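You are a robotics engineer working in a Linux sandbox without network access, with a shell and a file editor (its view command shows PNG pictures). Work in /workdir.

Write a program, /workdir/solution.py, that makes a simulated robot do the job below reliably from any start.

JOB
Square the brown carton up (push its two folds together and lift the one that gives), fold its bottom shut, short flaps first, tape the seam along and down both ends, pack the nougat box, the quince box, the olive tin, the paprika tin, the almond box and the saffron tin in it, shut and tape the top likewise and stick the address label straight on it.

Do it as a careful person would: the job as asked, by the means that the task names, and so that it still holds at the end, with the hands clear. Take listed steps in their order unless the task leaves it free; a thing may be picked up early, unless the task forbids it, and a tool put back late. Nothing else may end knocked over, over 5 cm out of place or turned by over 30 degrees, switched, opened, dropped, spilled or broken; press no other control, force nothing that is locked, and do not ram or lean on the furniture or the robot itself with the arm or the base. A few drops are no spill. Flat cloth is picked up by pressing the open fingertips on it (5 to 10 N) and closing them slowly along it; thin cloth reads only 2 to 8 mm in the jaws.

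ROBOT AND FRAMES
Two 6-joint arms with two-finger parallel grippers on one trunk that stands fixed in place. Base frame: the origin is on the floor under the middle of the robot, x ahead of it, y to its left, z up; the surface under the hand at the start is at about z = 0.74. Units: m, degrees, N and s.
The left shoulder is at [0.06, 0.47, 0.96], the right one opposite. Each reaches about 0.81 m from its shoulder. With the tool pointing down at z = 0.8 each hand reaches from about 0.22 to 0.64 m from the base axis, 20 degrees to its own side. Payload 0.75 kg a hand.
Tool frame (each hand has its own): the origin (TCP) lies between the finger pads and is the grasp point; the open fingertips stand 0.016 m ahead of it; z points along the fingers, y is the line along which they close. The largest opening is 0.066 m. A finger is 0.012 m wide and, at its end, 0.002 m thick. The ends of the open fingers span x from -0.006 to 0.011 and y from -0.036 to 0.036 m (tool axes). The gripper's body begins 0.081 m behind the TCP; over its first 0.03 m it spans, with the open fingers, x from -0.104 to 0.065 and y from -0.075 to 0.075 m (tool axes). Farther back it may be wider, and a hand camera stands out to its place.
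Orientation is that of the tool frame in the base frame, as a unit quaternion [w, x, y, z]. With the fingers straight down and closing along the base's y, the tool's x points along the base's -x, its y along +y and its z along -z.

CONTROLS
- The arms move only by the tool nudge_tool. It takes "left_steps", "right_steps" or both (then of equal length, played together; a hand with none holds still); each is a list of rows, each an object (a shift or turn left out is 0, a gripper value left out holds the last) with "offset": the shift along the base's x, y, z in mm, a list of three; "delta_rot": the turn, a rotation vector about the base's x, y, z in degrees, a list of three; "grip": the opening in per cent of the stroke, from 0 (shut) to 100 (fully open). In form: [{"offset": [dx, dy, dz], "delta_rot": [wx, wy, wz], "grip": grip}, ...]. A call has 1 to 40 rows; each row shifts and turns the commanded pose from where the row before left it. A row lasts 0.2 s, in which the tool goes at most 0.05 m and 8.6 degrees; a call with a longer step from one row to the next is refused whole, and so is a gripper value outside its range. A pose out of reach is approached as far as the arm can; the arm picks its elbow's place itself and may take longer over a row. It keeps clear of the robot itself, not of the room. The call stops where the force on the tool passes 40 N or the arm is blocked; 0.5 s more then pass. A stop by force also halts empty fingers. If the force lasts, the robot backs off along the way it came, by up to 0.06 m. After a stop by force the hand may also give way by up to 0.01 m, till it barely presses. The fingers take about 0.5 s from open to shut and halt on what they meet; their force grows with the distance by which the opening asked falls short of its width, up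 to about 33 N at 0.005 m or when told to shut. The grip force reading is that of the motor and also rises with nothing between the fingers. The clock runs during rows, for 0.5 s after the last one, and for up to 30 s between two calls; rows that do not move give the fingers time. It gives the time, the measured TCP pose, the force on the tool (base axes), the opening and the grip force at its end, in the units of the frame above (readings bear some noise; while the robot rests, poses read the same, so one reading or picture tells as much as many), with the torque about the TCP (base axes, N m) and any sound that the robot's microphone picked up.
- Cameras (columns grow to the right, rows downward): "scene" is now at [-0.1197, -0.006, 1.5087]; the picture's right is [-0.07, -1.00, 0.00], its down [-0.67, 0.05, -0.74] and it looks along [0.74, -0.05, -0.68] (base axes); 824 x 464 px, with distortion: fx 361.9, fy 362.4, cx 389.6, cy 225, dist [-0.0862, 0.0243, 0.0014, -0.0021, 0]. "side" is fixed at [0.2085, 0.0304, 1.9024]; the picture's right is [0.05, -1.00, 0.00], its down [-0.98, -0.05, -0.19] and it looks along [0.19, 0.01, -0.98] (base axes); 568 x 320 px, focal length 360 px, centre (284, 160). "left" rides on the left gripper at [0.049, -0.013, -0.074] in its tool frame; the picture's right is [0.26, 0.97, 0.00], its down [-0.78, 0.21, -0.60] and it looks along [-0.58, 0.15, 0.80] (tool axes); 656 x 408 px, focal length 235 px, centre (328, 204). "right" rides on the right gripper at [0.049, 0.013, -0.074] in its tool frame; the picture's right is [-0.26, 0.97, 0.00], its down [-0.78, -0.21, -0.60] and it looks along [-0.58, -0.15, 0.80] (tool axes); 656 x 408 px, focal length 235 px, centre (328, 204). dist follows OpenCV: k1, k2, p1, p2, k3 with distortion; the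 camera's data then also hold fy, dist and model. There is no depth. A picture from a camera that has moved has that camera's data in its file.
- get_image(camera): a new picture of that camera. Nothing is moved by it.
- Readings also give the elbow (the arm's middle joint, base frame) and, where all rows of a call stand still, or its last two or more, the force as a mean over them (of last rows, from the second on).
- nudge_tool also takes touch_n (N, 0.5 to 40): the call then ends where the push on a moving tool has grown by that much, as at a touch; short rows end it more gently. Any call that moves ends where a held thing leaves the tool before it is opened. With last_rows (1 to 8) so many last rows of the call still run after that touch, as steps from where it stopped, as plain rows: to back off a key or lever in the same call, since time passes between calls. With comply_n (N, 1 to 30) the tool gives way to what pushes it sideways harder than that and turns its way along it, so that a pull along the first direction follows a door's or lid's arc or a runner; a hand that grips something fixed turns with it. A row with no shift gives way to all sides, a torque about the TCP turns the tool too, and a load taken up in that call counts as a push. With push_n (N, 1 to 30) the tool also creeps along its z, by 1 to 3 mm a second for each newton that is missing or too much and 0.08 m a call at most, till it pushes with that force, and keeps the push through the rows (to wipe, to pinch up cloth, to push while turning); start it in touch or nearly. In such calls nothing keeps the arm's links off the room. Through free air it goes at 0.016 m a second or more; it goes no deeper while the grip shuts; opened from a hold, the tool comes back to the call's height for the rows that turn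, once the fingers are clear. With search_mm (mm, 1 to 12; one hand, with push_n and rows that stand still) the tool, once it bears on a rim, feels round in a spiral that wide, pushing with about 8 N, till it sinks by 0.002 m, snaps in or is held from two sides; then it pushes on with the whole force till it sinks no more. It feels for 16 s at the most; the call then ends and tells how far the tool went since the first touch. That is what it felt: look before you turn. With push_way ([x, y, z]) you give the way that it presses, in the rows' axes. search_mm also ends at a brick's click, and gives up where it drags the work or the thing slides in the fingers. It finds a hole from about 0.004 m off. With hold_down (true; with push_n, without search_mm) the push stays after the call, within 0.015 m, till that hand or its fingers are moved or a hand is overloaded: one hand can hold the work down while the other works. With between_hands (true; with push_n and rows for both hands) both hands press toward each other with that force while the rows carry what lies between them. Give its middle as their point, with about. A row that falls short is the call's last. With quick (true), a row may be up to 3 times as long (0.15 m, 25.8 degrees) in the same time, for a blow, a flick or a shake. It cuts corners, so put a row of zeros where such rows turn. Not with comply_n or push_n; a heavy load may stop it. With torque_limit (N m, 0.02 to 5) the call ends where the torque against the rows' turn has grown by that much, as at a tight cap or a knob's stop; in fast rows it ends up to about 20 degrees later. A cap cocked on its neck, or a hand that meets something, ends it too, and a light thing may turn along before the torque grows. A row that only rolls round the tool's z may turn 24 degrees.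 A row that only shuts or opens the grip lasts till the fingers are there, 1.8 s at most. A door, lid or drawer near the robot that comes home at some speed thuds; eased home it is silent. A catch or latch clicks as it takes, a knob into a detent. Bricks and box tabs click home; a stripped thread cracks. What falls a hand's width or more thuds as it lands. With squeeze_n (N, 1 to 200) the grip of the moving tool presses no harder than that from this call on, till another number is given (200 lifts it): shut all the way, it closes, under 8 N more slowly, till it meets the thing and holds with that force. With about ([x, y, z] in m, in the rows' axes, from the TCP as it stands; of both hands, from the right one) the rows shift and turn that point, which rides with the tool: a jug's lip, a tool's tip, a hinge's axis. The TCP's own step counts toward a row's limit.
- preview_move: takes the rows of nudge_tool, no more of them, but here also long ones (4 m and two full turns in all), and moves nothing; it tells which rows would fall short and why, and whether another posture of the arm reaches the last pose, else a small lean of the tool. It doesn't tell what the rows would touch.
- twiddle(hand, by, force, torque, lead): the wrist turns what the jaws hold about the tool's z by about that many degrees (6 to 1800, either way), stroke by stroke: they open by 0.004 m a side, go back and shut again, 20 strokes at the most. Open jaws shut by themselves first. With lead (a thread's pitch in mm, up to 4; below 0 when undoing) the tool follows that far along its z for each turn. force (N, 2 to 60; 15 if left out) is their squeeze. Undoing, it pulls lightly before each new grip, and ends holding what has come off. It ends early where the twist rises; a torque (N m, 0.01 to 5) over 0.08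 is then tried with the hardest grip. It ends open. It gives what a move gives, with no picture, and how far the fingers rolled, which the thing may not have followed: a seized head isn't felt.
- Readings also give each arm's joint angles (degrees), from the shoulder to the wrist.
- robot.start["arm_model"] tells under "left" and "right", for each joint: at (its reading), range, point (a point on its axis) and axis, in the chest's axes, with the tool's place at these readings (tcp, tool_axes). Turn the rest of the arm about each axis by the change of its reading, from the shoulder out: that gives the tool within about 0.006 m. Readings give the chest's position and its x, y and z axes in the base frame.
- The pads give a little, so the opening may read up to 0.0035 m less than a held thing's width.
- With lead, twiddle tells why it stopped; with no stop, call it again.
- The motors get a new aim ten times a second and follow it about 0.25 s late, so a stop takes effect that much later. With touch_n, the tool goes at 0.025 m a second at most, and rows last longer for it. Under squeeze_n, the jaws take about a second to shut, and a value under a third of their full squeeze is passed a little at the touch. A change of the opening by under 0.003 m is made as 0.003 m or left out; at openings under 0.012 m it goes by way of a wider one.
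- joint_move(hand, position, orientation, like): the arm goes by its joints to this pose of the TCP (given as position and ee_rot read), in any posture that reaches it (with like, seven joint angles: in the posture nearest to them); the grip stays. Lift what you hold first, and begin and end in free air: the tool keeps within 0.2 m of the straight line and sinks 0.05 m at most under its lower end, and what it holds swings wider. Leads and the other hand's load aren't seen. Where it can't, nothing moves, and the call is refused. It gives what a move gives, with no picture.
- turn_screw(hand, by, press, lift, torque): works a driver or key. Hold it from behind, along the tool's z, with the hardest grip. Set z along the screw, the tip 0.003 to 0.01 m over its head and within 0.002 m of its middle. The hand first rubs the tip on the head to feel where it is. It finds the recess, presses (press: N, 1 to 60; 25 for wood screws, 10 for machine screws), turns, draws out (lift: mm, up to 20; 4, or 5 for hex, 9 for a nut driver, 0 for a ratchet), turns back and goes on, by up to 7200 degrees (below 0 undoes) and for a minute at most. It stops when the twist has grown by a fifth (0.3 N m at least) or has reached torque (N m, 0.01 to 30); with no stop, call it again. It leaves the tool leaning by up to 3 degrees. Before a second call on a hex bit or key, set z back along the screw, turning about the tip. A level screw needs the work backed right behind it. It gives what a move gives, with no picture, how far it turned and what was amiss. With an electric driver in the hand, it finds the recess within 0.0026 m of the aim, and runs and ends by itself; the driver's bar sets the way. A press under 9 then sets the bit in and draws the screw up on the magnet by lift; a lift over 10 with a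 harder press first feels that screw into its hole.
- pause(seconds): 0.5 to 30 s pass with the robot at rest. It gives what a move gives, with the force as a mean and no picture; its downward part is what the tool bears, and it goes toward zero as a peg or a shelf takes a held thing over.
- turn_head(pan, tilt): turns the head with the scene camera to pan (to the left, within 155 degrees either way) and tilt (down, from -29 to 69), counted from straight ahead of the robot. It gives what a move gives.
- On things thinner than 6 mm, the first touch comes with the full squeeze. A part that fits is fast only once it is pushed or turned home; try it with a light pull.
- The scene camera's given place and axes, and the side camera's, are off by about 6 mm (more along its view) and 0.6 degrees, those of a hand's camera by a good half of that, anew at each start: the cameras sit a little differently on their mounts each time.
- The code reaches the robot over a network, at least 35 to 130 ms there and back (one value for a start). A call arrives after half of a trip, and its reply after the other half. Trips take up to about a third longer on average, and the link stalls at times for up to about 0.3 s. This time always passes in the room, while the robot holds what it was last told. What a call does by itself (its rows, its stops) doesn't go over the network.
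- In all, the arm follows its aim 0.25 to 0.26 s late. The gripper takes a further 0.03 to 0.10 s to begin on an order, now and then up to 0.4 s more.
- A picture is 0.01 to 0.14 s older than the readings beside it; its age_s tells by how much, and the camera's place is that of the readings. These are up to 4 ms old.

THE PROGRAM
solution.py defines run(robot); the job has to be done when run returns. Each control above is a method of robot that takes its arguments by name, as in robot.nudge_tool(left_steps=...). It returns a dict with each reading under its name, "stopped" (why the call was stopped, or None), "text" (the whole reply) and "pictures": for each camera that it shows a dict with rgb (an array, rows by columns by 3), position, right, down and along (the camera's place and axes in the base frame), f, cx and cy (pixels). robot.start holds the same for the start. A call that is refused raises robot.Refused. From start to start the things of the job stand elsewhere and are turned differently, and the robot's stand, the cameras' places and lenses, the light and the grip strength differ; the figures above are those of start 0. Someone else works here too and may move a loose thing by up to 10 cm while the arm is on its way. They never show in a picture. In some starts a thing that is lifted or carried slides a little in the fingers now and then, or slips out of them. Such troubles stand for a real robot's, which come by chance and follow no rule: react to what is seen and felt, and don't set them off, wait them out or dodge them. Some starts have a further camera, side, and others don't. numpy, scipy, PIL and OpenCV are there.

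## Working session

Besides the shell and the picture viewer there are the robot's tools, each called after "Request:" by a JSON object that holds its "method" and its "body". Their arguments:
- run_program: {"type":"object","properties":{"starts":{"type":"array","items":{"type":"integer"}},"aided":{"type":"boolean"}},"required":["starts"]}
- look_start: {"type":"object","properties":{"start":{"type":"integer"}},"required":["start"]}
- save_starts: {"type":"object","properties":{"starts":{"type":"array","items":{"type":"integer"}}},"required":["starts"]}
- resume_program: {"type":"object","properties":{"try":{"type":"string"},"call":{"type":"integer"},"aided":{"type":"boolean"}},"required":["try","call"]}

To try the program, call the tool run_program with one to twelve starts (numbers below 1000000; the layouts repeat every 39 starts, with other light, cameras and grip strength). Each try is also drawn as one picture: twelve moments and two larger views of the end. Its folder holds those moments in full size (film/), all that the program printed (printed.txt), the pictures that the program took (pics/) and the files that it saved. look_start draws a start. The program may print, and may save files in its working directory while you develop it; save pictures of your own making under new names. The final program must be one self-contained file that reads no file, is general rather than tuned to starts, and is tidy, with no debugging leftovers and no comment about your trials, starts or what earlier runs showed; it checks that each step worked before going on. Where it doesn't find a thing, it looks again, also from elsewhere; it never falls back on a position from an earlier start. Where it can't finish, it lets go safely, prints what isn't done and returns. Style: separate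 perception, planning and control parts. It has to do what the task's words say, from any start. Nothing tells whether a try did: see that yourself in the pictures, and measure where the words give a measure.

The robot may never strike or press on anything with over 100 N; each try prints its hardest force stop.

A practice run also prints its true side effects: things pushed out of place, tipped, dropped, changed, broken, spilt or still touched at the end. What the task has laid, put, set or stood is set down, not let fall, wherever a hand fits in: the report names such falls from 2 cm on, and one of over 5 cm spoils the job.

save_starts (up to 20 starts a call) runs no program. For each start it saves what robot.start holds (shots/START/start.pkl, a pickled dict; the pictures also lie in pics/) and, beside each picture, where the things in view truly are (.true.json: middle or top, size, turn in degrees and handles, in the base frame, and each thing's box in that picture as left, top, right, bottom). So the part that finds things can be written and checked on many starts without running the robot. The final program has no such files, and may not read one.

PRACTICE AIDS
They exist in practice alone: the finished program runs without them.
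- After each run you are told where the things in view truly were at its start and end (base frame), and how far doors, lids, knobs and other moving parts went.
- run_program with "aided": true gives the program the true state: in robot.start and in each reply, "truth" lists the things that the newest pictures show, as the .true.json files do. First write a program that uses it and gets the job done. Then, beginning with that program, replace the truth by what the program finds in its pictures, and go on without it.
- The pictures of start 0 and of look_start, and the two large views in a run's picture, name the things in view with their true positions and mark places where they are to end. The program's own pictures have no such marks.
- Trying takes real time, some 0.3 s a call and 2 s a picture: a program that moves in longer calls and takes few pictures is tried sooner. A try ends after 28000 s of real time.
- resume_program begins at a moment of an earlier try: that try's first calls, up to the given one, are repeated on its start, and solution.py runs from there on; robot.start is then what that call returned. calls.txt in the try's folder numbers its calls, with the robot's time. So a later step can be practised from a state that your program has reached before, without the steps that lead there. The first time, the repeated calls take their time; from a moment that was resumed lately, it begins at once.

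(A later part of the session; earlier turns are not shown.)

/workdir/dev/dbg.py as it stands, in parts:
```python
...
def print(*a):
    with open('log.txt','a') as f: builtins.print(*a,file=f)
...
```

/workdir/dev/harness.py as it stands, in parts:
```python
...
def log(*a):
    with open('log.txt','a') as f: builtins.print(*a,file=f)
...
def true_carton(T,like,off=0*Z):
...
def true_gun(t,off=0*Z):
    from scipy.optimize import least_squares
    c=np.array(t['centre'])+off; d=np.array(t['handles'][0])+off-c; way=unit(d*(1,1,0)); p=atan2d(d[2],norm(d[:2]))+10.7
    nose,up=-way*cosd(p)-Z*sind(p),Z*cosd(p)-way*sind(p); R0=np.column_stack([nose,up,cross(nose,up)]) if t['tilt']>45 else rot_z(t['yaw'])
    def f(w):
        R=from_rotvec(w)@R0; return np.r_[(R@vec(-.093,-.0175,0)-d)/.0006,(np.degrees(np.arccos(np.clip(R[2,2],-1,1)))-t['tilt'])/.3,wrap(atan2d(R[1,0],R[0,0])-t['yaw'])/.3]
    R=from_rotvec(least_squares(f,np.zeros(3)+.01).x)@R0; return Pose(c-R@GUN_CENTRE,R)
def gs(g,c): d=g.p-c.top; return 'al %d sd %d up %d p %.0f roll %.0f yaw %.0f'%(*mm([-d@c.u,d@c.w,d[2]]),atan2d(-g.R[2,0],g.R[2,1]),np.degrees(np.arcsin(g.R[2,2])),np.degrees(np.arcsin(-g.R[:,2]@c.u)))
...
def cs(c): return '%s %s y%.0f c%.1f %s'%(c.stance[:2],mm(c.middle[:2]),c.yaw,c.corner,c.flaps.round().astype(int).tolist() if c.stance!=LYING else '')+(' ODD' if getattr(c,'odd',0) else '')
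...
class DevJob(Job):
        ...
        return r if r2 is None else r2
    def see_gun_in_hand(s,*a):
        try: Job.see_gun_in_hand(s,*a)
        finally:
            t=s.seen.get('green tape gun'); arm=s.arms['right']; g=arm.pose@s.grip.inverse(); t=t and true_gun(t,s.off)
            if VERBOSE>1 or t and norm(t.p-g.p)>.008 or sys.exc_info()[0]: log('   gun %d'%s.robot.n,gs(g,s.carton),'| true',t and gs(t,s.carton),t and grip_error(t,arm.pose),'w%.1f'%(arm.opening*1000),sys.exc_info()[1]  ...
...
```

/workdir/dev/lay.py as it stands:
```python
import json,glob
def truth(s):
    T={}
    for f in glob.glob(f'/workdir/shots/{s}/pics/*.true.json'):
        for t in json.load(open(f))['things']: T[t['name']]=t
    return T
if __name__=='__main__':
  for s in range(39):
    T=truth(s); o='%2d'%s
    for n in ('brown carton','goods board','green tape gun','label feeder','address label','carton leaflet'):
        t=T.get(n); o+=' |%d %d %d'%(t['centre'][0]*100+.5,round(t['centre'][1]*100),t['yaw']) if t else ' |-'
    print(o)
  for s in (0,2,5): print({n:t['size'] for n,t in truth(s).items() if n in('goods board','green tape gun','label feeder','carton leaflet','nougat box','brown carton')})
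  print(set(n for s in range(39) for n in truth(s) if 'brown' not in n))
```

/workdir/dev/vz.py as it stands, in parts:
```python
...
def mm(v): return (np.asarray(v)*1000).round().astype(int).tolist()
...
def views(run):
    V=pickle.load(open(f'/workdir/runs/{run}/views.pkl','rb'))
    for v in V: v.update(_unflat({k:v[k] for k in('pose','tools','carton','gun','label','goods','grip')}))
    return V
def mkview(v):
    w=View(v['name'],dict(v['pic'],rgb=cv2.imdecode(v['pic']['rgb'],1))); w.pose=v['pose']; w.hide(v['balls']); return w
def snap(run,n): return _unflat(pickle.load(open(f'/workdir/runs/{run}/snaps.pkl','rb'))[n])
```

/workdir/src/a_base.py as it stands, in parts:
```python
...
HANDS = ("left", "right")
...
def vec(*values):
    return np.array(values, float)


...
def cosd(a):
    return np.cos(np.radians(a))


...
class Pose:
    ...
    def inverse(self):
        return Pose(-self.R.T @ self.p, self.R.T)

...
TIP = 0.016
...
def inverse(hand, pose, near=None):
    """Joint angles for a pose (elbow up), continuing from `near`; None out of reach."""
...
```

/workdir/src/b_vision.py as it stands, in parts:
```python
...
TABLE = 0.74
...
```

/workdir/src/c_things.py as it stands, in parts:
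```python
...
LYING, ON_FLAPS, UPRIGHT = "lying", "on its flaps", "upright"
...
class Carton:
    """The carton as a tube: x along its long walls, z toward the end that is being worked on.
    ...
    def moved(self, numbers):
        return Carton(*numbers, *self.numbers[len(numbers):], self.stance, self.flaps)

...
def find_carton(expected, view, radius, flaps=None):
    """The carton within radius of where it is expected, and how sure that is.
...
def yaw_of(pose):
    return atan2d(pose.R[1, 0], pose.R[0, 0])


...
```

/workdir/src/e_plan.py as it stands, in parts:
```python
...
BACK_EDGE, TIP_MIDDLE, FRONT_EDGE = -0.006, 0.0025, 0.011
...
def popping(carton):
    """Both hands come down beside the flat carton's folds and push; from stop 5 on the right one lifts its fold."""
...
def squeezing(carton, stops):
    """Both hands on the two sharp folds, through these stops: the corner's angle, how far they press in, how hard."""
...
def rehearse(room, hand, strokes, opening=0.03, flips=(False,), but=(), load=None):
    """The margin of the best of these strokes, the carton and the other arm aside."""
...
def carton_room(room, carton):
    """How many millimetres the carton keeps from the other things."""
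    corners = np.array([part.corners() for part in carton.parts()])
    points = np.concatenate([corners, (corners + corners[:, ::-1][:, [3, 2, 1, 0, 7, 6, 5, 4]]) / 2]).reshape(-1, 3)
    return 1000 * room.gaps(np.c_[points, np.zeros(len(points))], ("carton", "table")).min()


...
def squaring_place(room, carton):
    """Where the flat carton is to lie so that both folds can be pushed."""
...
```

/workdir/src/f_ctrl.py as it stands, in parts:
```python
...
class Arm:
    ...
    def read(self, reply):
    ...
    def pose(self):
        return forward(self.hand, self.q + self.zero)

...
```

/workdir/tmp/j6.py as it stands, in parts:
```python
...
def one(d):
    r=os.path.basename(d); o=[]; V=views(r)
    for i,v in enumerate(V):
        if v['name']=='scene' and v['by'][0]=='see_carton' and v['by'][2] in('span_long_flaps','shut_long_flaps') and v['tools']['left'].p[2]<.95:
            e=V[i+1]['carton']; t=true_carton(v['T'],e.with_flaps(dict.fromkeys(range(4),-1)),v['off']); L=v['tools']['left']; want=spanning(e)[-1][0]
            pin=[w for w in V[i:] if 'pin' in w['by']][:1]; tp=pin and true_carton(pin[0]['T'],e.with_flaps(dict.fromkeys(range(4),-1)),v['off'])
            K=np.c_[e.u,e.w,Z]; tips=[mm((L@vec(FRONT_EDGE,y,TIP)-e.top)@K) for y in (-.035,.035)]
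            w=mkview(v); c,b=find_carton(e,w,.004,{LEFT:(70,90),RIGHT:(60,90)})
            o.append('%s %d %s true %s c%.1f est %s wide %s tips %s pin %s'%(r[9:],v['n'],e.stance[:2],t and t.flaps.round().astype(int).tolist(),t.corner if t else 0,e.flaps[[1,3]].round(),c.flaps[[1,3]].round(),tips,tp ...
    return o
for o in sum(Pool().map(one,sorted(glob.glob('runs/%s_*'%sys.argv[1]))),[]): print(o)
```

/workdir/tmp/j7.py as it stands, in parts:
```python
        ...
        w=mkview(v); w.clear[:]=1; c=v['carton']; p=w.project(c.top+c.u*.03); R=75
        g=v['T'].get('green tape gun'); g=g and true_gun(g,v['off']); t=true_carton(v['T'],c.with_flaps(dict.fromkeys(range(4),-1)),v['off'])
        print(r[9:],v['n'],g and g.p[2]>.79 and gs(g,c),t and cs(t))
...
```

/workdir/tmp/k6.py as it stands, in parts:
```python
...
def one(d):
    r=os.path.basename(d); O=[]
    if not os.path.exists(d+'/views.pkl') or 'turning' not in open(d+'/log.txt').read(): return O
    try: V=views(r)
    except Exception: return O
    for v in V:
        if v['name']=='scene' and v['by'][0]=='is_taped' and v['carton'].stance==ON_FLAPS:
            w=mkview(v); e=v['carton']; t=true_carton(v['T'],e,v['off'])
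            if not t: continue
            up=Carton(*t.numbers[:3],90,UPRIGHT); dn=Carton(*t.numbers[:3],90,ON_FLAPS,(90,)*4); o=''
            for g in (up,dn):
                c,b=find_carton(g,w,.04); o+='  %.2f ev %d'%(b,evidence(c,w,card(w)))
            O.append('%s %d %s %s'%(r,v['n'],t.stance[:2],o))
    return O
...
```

View /workdir/tmp/a.png

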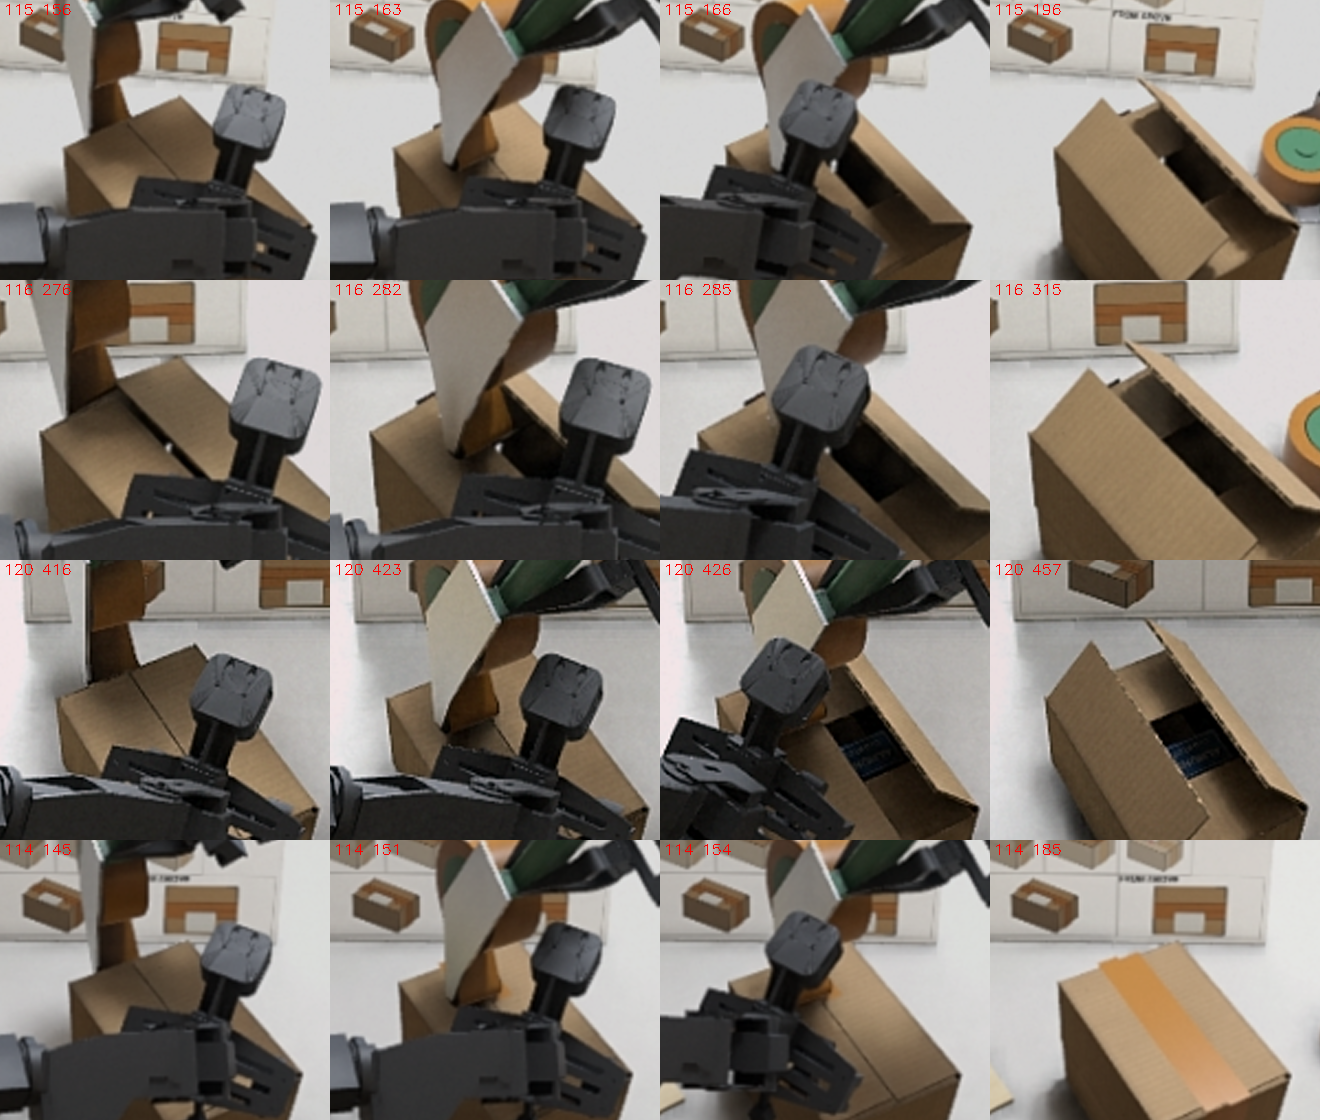

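```bash
cd /workdir && export PYTHONPATH=dev:tmp:$PYTHONPATH OMP_NUM_THREADS=1 && cat > tmp/j8.py <<'E'
from vz import *
from multiprocessing import Pool
import re
def one(d):
    r=os.path.basename(d); o=[]; V=views(r); res=re.findall(r'taped (\w+) lid (\S+) near (\S+) ?(?:far (\S+))?',open(d+'/log.txt').read()); k=0
    for i,v in enumerate(V):
        if v['by'][0]=='see_carton' and 'pin' in v['by']:
            G=[w for w in V[:i] if w['by'][0]=='see_gun_in_hand'][-2:]; s='%s %d %s'%(r[4:].replace('start',''),v['n'],v['carton'].stance[:2])
            for w in G:
                g=w['T'].get('green tape gun'); c=true_carton(w['T'],w['carton'],w['off']) or w['carton']
                if g: g=true_gun(g,w['off']); s+=' | '+gs(g,c).replace('al ','').replace('sd ','').replace('up ','').replace('roll ','r').replace('yaw ','y').replace('p ','p')
                e=w['tools']['right']@w['grip'].inverse()
            s+=' est sd %d | calls %d'%(1000*(e.p-c.top)@c.w,G[1]['n']-G[0]['n'])
            o.append(s+' '+(' '.join(res[k]) if k<len(res) else '')); k+=1
    return o
for o in sum(Pool().map(one,sorted(sum([glob.glob('runs/%s_*'%a) for a in sys.argv[1:]],[]))),[]): print(o)
E
python3 tmp/j8.py 101 104
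```

```text
102 152 on | -135 2 -41 p75 r-0 y9 | -38 1 12 p66 r0 y-0 est sd 1 | calls 5 True 0.17 0.36 0.19
103 174 on | -132 -2 -40 p76 r1 y8 | -41 15 14 p65 r-4 y-0 est sd 3 | calls 5 True 0.27 0.06 0.46
104 148 on | -132 0 -42 p76 r0 y10 | -45 5 13 p65 r-1 y-1 est sd 1 | calls 4 True 0.27 0.14 0.42
104 406 up | -132 2 -39 p76 r0 y8 | -41 5 13 p65 r-1 y-1 est sd 2 | calls 5 True 0.26 0.06 0.33
106 153 on | -134 -1 -40 p76 r-0 y9 | -37 0 12 p66 r-0 y-1 est sd 2 | calls 4 True 0.23 0.06 0.23
108 167 on | -135 1 -38 p75 r0 y9 | -34 16 13 p67 r-4 y-0 est sd 1 | calls 4 True 0.27 0.05 0.35
108 416 up | -132 -1 -35 p75 r1 y9 | -31 1 12 p68 r1 y-1 est sd 1 | calls 4 True 0.25 0.18 0.22
110 194 on | -135 -3 -41 p75 r0 y9 | -45 1 13 p64 r-0 y-2 est sd 2 | calls 5 True 0.25 0.09 0.18
111 170 on | -134 -6 -39 p76 r1 y9 | -45 1 13 p65 r-0 y-1 est sd 0 | calls 5 True 0.28 0.14 0.33
114 154 on | -135 -2 -41 p76 r-0 y11 | -48 16 14 p64 r-6 y1 est sd 1 | calls 6 False 0.29 0.07 0.00
114 236 on | -137 -7 -45 p75 r1 y9 | -51 17 14 p63 r-6 y0 est sd 0 | calls 6 False 0.29 0.07 0.00
114 335 on | -139 -10 -43 p75 r1 y9 | -50 13 14 p63 r-6 y1 est sd -1 | calls 7 True 0.29 0.08 0.26
114 585 up | -134 -4 -41 p75 r1 y8 | -44 6 13 p64 r-2 y-2 est sd 0 | calls 5 True 0.25 0.15 0.27
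115 166 on | -135 -1 -43 p75 r0 y8 | -49 18 14 p63 r-6 y-1 est sd 0 | calls 7 False 0.07 0.01 
115 241 on | -134 -5 -45 p76 r1 y8 | -51 10 13 p63 r-3 y-2 est sd 3 | calls 7 True 0.21 0.15 0.26
115 507 up | -135 -6 -45 p75 r1 y8 | -44 1 13 p65 r-0 y-0 est sd 1 | calls 5 True 0.24 0.19 0.20
116 213 on | -135 -7 -42 p75 r1 y8 | -41 2 12 p65 r-1 y-2 est sd 0 | calls 4 False 0.04 0.00 
116 285 on | -136 -2 -42 p75 r1 y8 | -43 9 13 p65 r-2 y-2 est sd 2 | calls 6 False 0.03 0.01 
116 359 on | -136 -6 -42 p75 r1 y10 | -44 0 12 p65 r0 y-1 est sd 0 | calls 5 True 0.26 0.22 0.30
116 625 up | -136 -5 -43 p75 r1 y9 | -44 0 12 p65 r0 y-0 est sd 2 | calls 5 True 0.22 0.14 0.25
117 308 on | -134 -5 -37 p75 r1 y8 | -40 4 12 p66 r-1 y-0 est sd 1 | calls 5 True 0.32 0.13 0.22
118 171 on | -134 -5 -45 p76 r-0 y10 | -54 1 12 p62 r-1 y-1 est sd 1 | calls 5 False 0.02 0.00 
118 252 on | -139 -4 -45 p75 r-0 y9 | -47 -1 12 p65 r0 y-1 est sd 1 | calls 5 True 0.22 0.08 0.30
118 520 up | -138 -7 -46 p75 r1 y9 | -47 -2 12 p65 r1 y-2 est sd 1 | calls 5 True 0.22 0.08 0.32
119 237 on | -132 -2 -36 p75 r1 y9 | -35 3 12 p67 r-0 y-1 est sd 0 | calls 4 True 0.33 0.08 0.40
120 169 on | -136 -6 -45 p76 r1 y8 | -50 0 12 p64 r0 y-1 est sd 0 | calls 6 True 0.28 0.12 0.49
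120 426 up | -131 2 -39 p77 r0 y7 | -48 20 14 p63 r-5 y-4 est sd 3 | calls 7 False 0.11 0.00 
120 506 up | -132 -3 -41 p76 r1 y7 | -45 15 13 p64 r-3 y-3 est sd 3 | calls 7 True 0.32 0.12 0.19
121 234 on | -136 -5 -45 p75 r1 y8 | -39 1 12 p66 r0 y-0 est sd 0 | calls 4 True 0.31 0.17 0.20
121 500 up | -133 0 -37 p75 r0 y10 | -33 2 12 p67 r0 y-0 est sd 1 | calls 4 True 0.18 0.08 0.23
122 169 on | -134 -4 -44 p75 r1 y9 | -43 0 13 p65 r0 y0 est sd 1 | calls 5 True 0.24 0.15 0.38
123 156 on | -132 1 -41 p76 r0 y8 | -40 2 12 p66 r0 y-2 est sd 3 | calls 5 True 0.25 0.06 0.34
123 404 up | -132 0 -37 p75 r0 y10 | -38 1 12 p66 r-0 y-1 est sd 1 | calls 4 True 0.24 0.12 0.38
124 199 on | -135 -4 -44 p76 r1 y6 | -46 3 13 p65 r0 y-1 est sd 3 | calls 5 True 0.23 0.08 0.35
124 459 up | -131 -4 -43 p76 r1 y10 | -42 3 13 p65 r0 y-1 est sd 2 | calls 5 True 0.23 0.19 0.29
125 295 on | -133 0 -38 p75 r-0 y8 | -34 1 12 p67 r0 y-0 est sd 3 | calls 4 True 0.27 0.22 0.27
125 545 up | -132 -3 -38 p75 r1 y9 | -34 5 12 p66 r-2 y1 est sd 2 | calls 4 True 0.27 0.12 0.26
```

```bash
cd /workdir && export PYTHONPATH=dev:tmp:$PYTHONPATH OMP_NUM_THREADS=1 && grep -h POP runs/104_start125/log.txt | cut -c60-260; cat > tmp/j9.py <<'E'
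from vz import *
from multiprocessing import Pool
def one(d):
    r=os.path.basename(d); o=[]
    for v in views(r):
        if v['by'][0]=='pop_open':
            e=v['carton']; w=mkview(v); t=true_carton(v['T'],e,v['off'])
            g=Carton(*(e.middle-e.u*.02*(1-cosd(45)))[:2],e.yaw,45,LYING); c,b=find_carton(g,w,.03); f,bf=find_carton(e,w,.03)
            o.append('%s %d true %s | open %s %.2f flat %.2f'%(r[9:],v['n'],t and cs(t),cs(c),b,bf)+' '+' '.join('%d/%d'%tuple(mm([(p-e.middle)@e.u,p[2]-TABLE])) for p in (v['tools'][h]@vec(BACK_EDGE,0,TIP) for h in HANDS)))
    return o
for o in sum(Pool().map(one,sorted(glob.glob('runs/%s_*'%sys.argv[1]))),[]): print(o)
E
python3 tmp/j9.py 104; python3 - <<'E'
from vz import *
S=snap('104_start119',47); room=S['room']; c=S['carton']; g=squaring_place(room,c); print(cs(c),cs(g))
for n,p in room.things.items():
    if n in('board','gun','leaflet'): print(n,mm(p[0].pose.p),round(yaw_of(p[0].pose)),mm(p[0].half))
for x in (.38,.4,.42,.44,.46,.48):
  for y in (-.06,-.04,-.02,0,.02):
    o=[]
    for yaw in (-120,-110,-100,-90,-80,-70):
        k=c.moved((x,y,yaw)); pop, squeeze = popping(k), squeezing(k, [(a, 0, 0) for a in (45, 90, 135)])
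        m=[carton_room(room,k)]+[rehearse(room, h, [pop[h][1:4] + squeeze[h]], 0.066, but=("table",)) for h in HANDS]
        if min(m)>-9: o.append((yaw,[round(a) for a in m]))
    if o: print(x,y,o)
E
```

```text
D -172/9 172/8; -169/10 170/20; -168/11 168/32; -168/11 167/43; -166/11 165/55; -152/19 151/101;
-173/6 170/6; -174/6 170/16; -174/5 168/30; -173/5 168/42; -173/6 167/54; -173/6 165/67; -173/6 162/80; -169/7 161/101;
DD -173/7 171/9; -173/8 171/22; -168/10 169/33; -168/11 168/44; -167/11 165/57; -157/17 155/103;
114 68 true ly [393, -78] y-99 c45.3  | open ly [394, -79] y-99 c44.8  0.97 flat 0.38 -157/8 146/105
115 62 true ly [389, 21] y-102 c41.4  | open ly [391, 20] y-101 c42.1  0.91 flat 0.18 -159/8 148/102
116 69 true ly [386, 52] y-77 c42.8  | open ly [385, 51] y-77 c43.0  0.99 flat 0.45 -161/8 144/103
117 75 true ly [396, 43] y-101 c43.0  | open ly [397, 42] y-101 c42.4  0.88 flat 0.22 -158/8 151/100
118 69 true ly [427, 10] y-99 c42.7  | open ly [428, 10] y-99 c42.5  0.91 flat 0.31 -159/8 148/100
119 108 true ly [469, 1] y-89 c2.0  ODD | open ly [487, -14] y-92 c44.4  0.23 flat 0.48 -155/17 155/100
119 137 true ly [467, 47] y-98 c43.0  | open ly [468, 46] y-98 c42.6  0.91 flat 0.32 -161/7 147/100
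120 69 true ly [383, 7] y-91 c45.2  | open ly [383, 6] y-91 c44.8  0.98 flat 0.34 -158/8 146/103
121 69 true ly [374, -97] y-91 c45.0  | open ly [374, -98] y-91 c44.5  0.89 flat 0.46 -158/7 147/104
122 69 true ly [414, -28] y-106 c43.6  | open ly [414, -28] y-106 c43.0  0.94 flat 0.26 -158/8 148/101
123 69 true ly [420, -52] y-101 c42.0  | open ly [422, -52] y-101 c42.0  0.95 flat 0.35 -161/8 146/102
124 69 true ly [425, 3] y-91 c45.8  | open ly [426, 3] y-92 c45.0  0.93 flat 0.35 -158/8 146/105
125 82 true ly [426, 14] y-76 c2.1  ODD | open ly [422, 2] y-76 c42.5  0.30 flat 0.43 -152/19 151/101
125 113 true ly [430, 6] y-79 c2.0  ODD | open ly [425, -8] y-79 c42.9  0.25 flat 0.50 -169/7 161/101
125 132 true ly [452, -4] y-78 c2.1  ODD | open ly [461, -14] y-79 c43.2  0.30 flat 0.53 -157/17 155/103
125 162 true ly [423, 7] y-78 c43.9  | open ly [421, 7] y-78 c43.7  0.99 flat 0.49 -163/6 145/102
ly [408, -55] y-89 c1.9  ly [460, 0] y-100 c1.9 
leaflet [640, -72, 873] 9 [3, 210, 158]
board [336, 292, 745] -2 [100, 150, 5]
gun [399, -285, 769] -12 [38, 38, 26]
0.38 -0.04 [(-120, [-9, 3, -4]), (-110, [-4, -8, -8])]
0.38 -0.02 [(-120, [-4, -1, -3])]
0.38 0 [(-120, [-4, -2, -5])]
0.38 0.02 [(-120, [-4, -2, -6])]
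0.4 -0.02 [(-120, [-4, -5, -1])]
0.4 0 [(-120, [-4, 5, -3])]
0.4 0.02 [(-120, [-4, 13, -4])]
0.42 -0.04 [(-70, [-2, -8, -7])]
0.42 0 [(-120, [-4, 2, -1]), (-110, [-4, 8, -1])]
0.42 0.02 [(-120, [-4, 10, -2]), (-110, [-4, 7, 9])]
0.44 -0.04 [(-70, [-9, -8, 9])]
0.44 -0.02 [(-100, [-4, -2, -6])]
0.44 0 [(-110, [-4, 14, -2]), (-100, [-4, -3, 8])]
0.44 0.02 [(-120, [-4, -2, 0]), (-110, [-4, 15, 11]), (-100, [-4, -4, 19])]
0.46 -0.04 [(-80, [6, -8, -7]), (-70, [-9, -8, 9])]
0.46 -0.02 [(-100, [-4, 15, -7]), (-70, [-1, -8, 6])]
0.46 0 [(-110, [-4, 1, 2]), (-100, [-4, 15, 10])]
0.46 0.02 [(-110, [-4, 7, 13]), (-100, [-4, 15, 19])]
0.48 -0.06 [(-80, [-9, 2, 5]), (-70, [-9, 8, -5])]
0.48 -0.04 [(-80, [1, -8, 9]), (-70, [-3, -1, -8])]
0.48 -0.02 [(-100, [-4, 4, -8]), (-90, [-4, 6, -7])]
0.48 0 [(-100, [-4, 7, 8]), (-90, [-4, 5, 8])]
0.48 0.02 [(-110, [-4, -3, 16]), (-100, [-4, 15, 19]), (-90, [-4, 4, 23])]
```

```bash
cd /workdir && wc -l src/*.py && grep -n "^def \|^class \|^    def " src/g_job.py
```

```text
   212 src/a_base.py
   344 src/b_vision.py
   410 src/c_things.py
    90 src/d_eyes.py
   692 src/e_plan.py
   253 src/f_ctrl.py
   819 src/g_job.py
  2820 total
12:class Slipped(Failure):
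16:class Worker:
19:    def __init__(self, robot):
27:    def balls(self, hand):
31:    def gap_at(self, hand, but=(), opening=None):
40:    def go_to(self, hand, q, opening=None, **options):
50:    def park(self, *hands):
54:    def approach(self, hand, strokes, opening=None, flips=(False,), but=()):
63:    def line_up(self, plan, see, openings, flips=None, but=()):
76:    def follow(self, strokes, first=0, last=None, **options):
82:    def carrying(self, outcome):
90:    def work(self, strokes, first=0, last=None, step=0.008, **options):
94:    def back_off(self, hand, *offsets):
98:    def withdraw(self, *hands):
103:    def grasp(self, strokes, force, load=None):
109:    def release(self, hand, opening):
113:    def let_go(self):
127:    def hold(self, seconds):
130:    def look(self, name="scene", hiding=HANDS):
135:    def look_closely(self, hand, points, height=0.2, offsets=(0.05, 0.12), aside=0):
144:    def idle_hand(self):
147:    def seek(self, name, find, view, hand, middle):
157:    def note_carton(self, carton):
160:    def note_gun(self, gun):
163:    def note_feeder(self, parts):
166:    def note_goods(self, name, box):
169:    def see_carton(self, flaps=None, radius=0.02):
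180:    def see_which(self, *expected):
191:    def see_lying_carton(self):
194:    def see_gun(self):
203:    def see_gun_closely(self):
212:    def goods_but(self, name):
215:    def see_goods(self, name):
224:    def see_feeder_closely(self):
229:    def see_feeder(self):
237:    def see_gun_in_hand(self, on_lid=False):
252:def one_way(strokes):
256:def both(value):
260:class Job(Worker):
263:    def survey(self):
290:    def look_around(self, hand, target):
299:    def find_the_rest(self, view):
312:    def lay_ready(self):
330:    def square_up(self):
343:    def pop_open(self):
356:    def take_folds(self):
363:    def overbend(self, seconds):
374:    def stand_up(self):
390:    def shift(self, goal):
400:    def clasp(self, goal):
408:    def bring_to(self, place, yaw):
420:    def true_up(self, tolerance):
439:    def fold_short_flaps(self, more=0):
463:    def shut_bottom(self):
467:    def fold_long_flaps(self, last):
477:    def raise_long_flaps(self):
487:    def shut_long_flaps(self):
505:    def ease_jam(self):
515:    def span_long_flaps(self):
534:    def take_gun(self):
546:    def put_gun_down(self):
562:    def put_gun_back(self):
571:    def roll(self, leg, lead=0, step=0.008):
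577:    def steer(self, leg):
586:    def press_on(self, legs, way, force):
599:    def ready_gun(self):
611:    def lay_tape(self):
627:    def tape(self):
645:    def lift_gun_off(self):
650:    def is_taped(self):
658:    def pin(self):
666:    def turn_over(self):
682:    def splay(self):
695:    def take_goods(self, name):
706:    def stow(self, name):
721:    def find_dropped(self, name):
739:    def pack(self, name):
749:    def pack_all(self):
757:    def shut_top(self):
762:    def take_label(self):
782:    def stick_label(self):
802:    def steps(self):
810:def run(robot):
```

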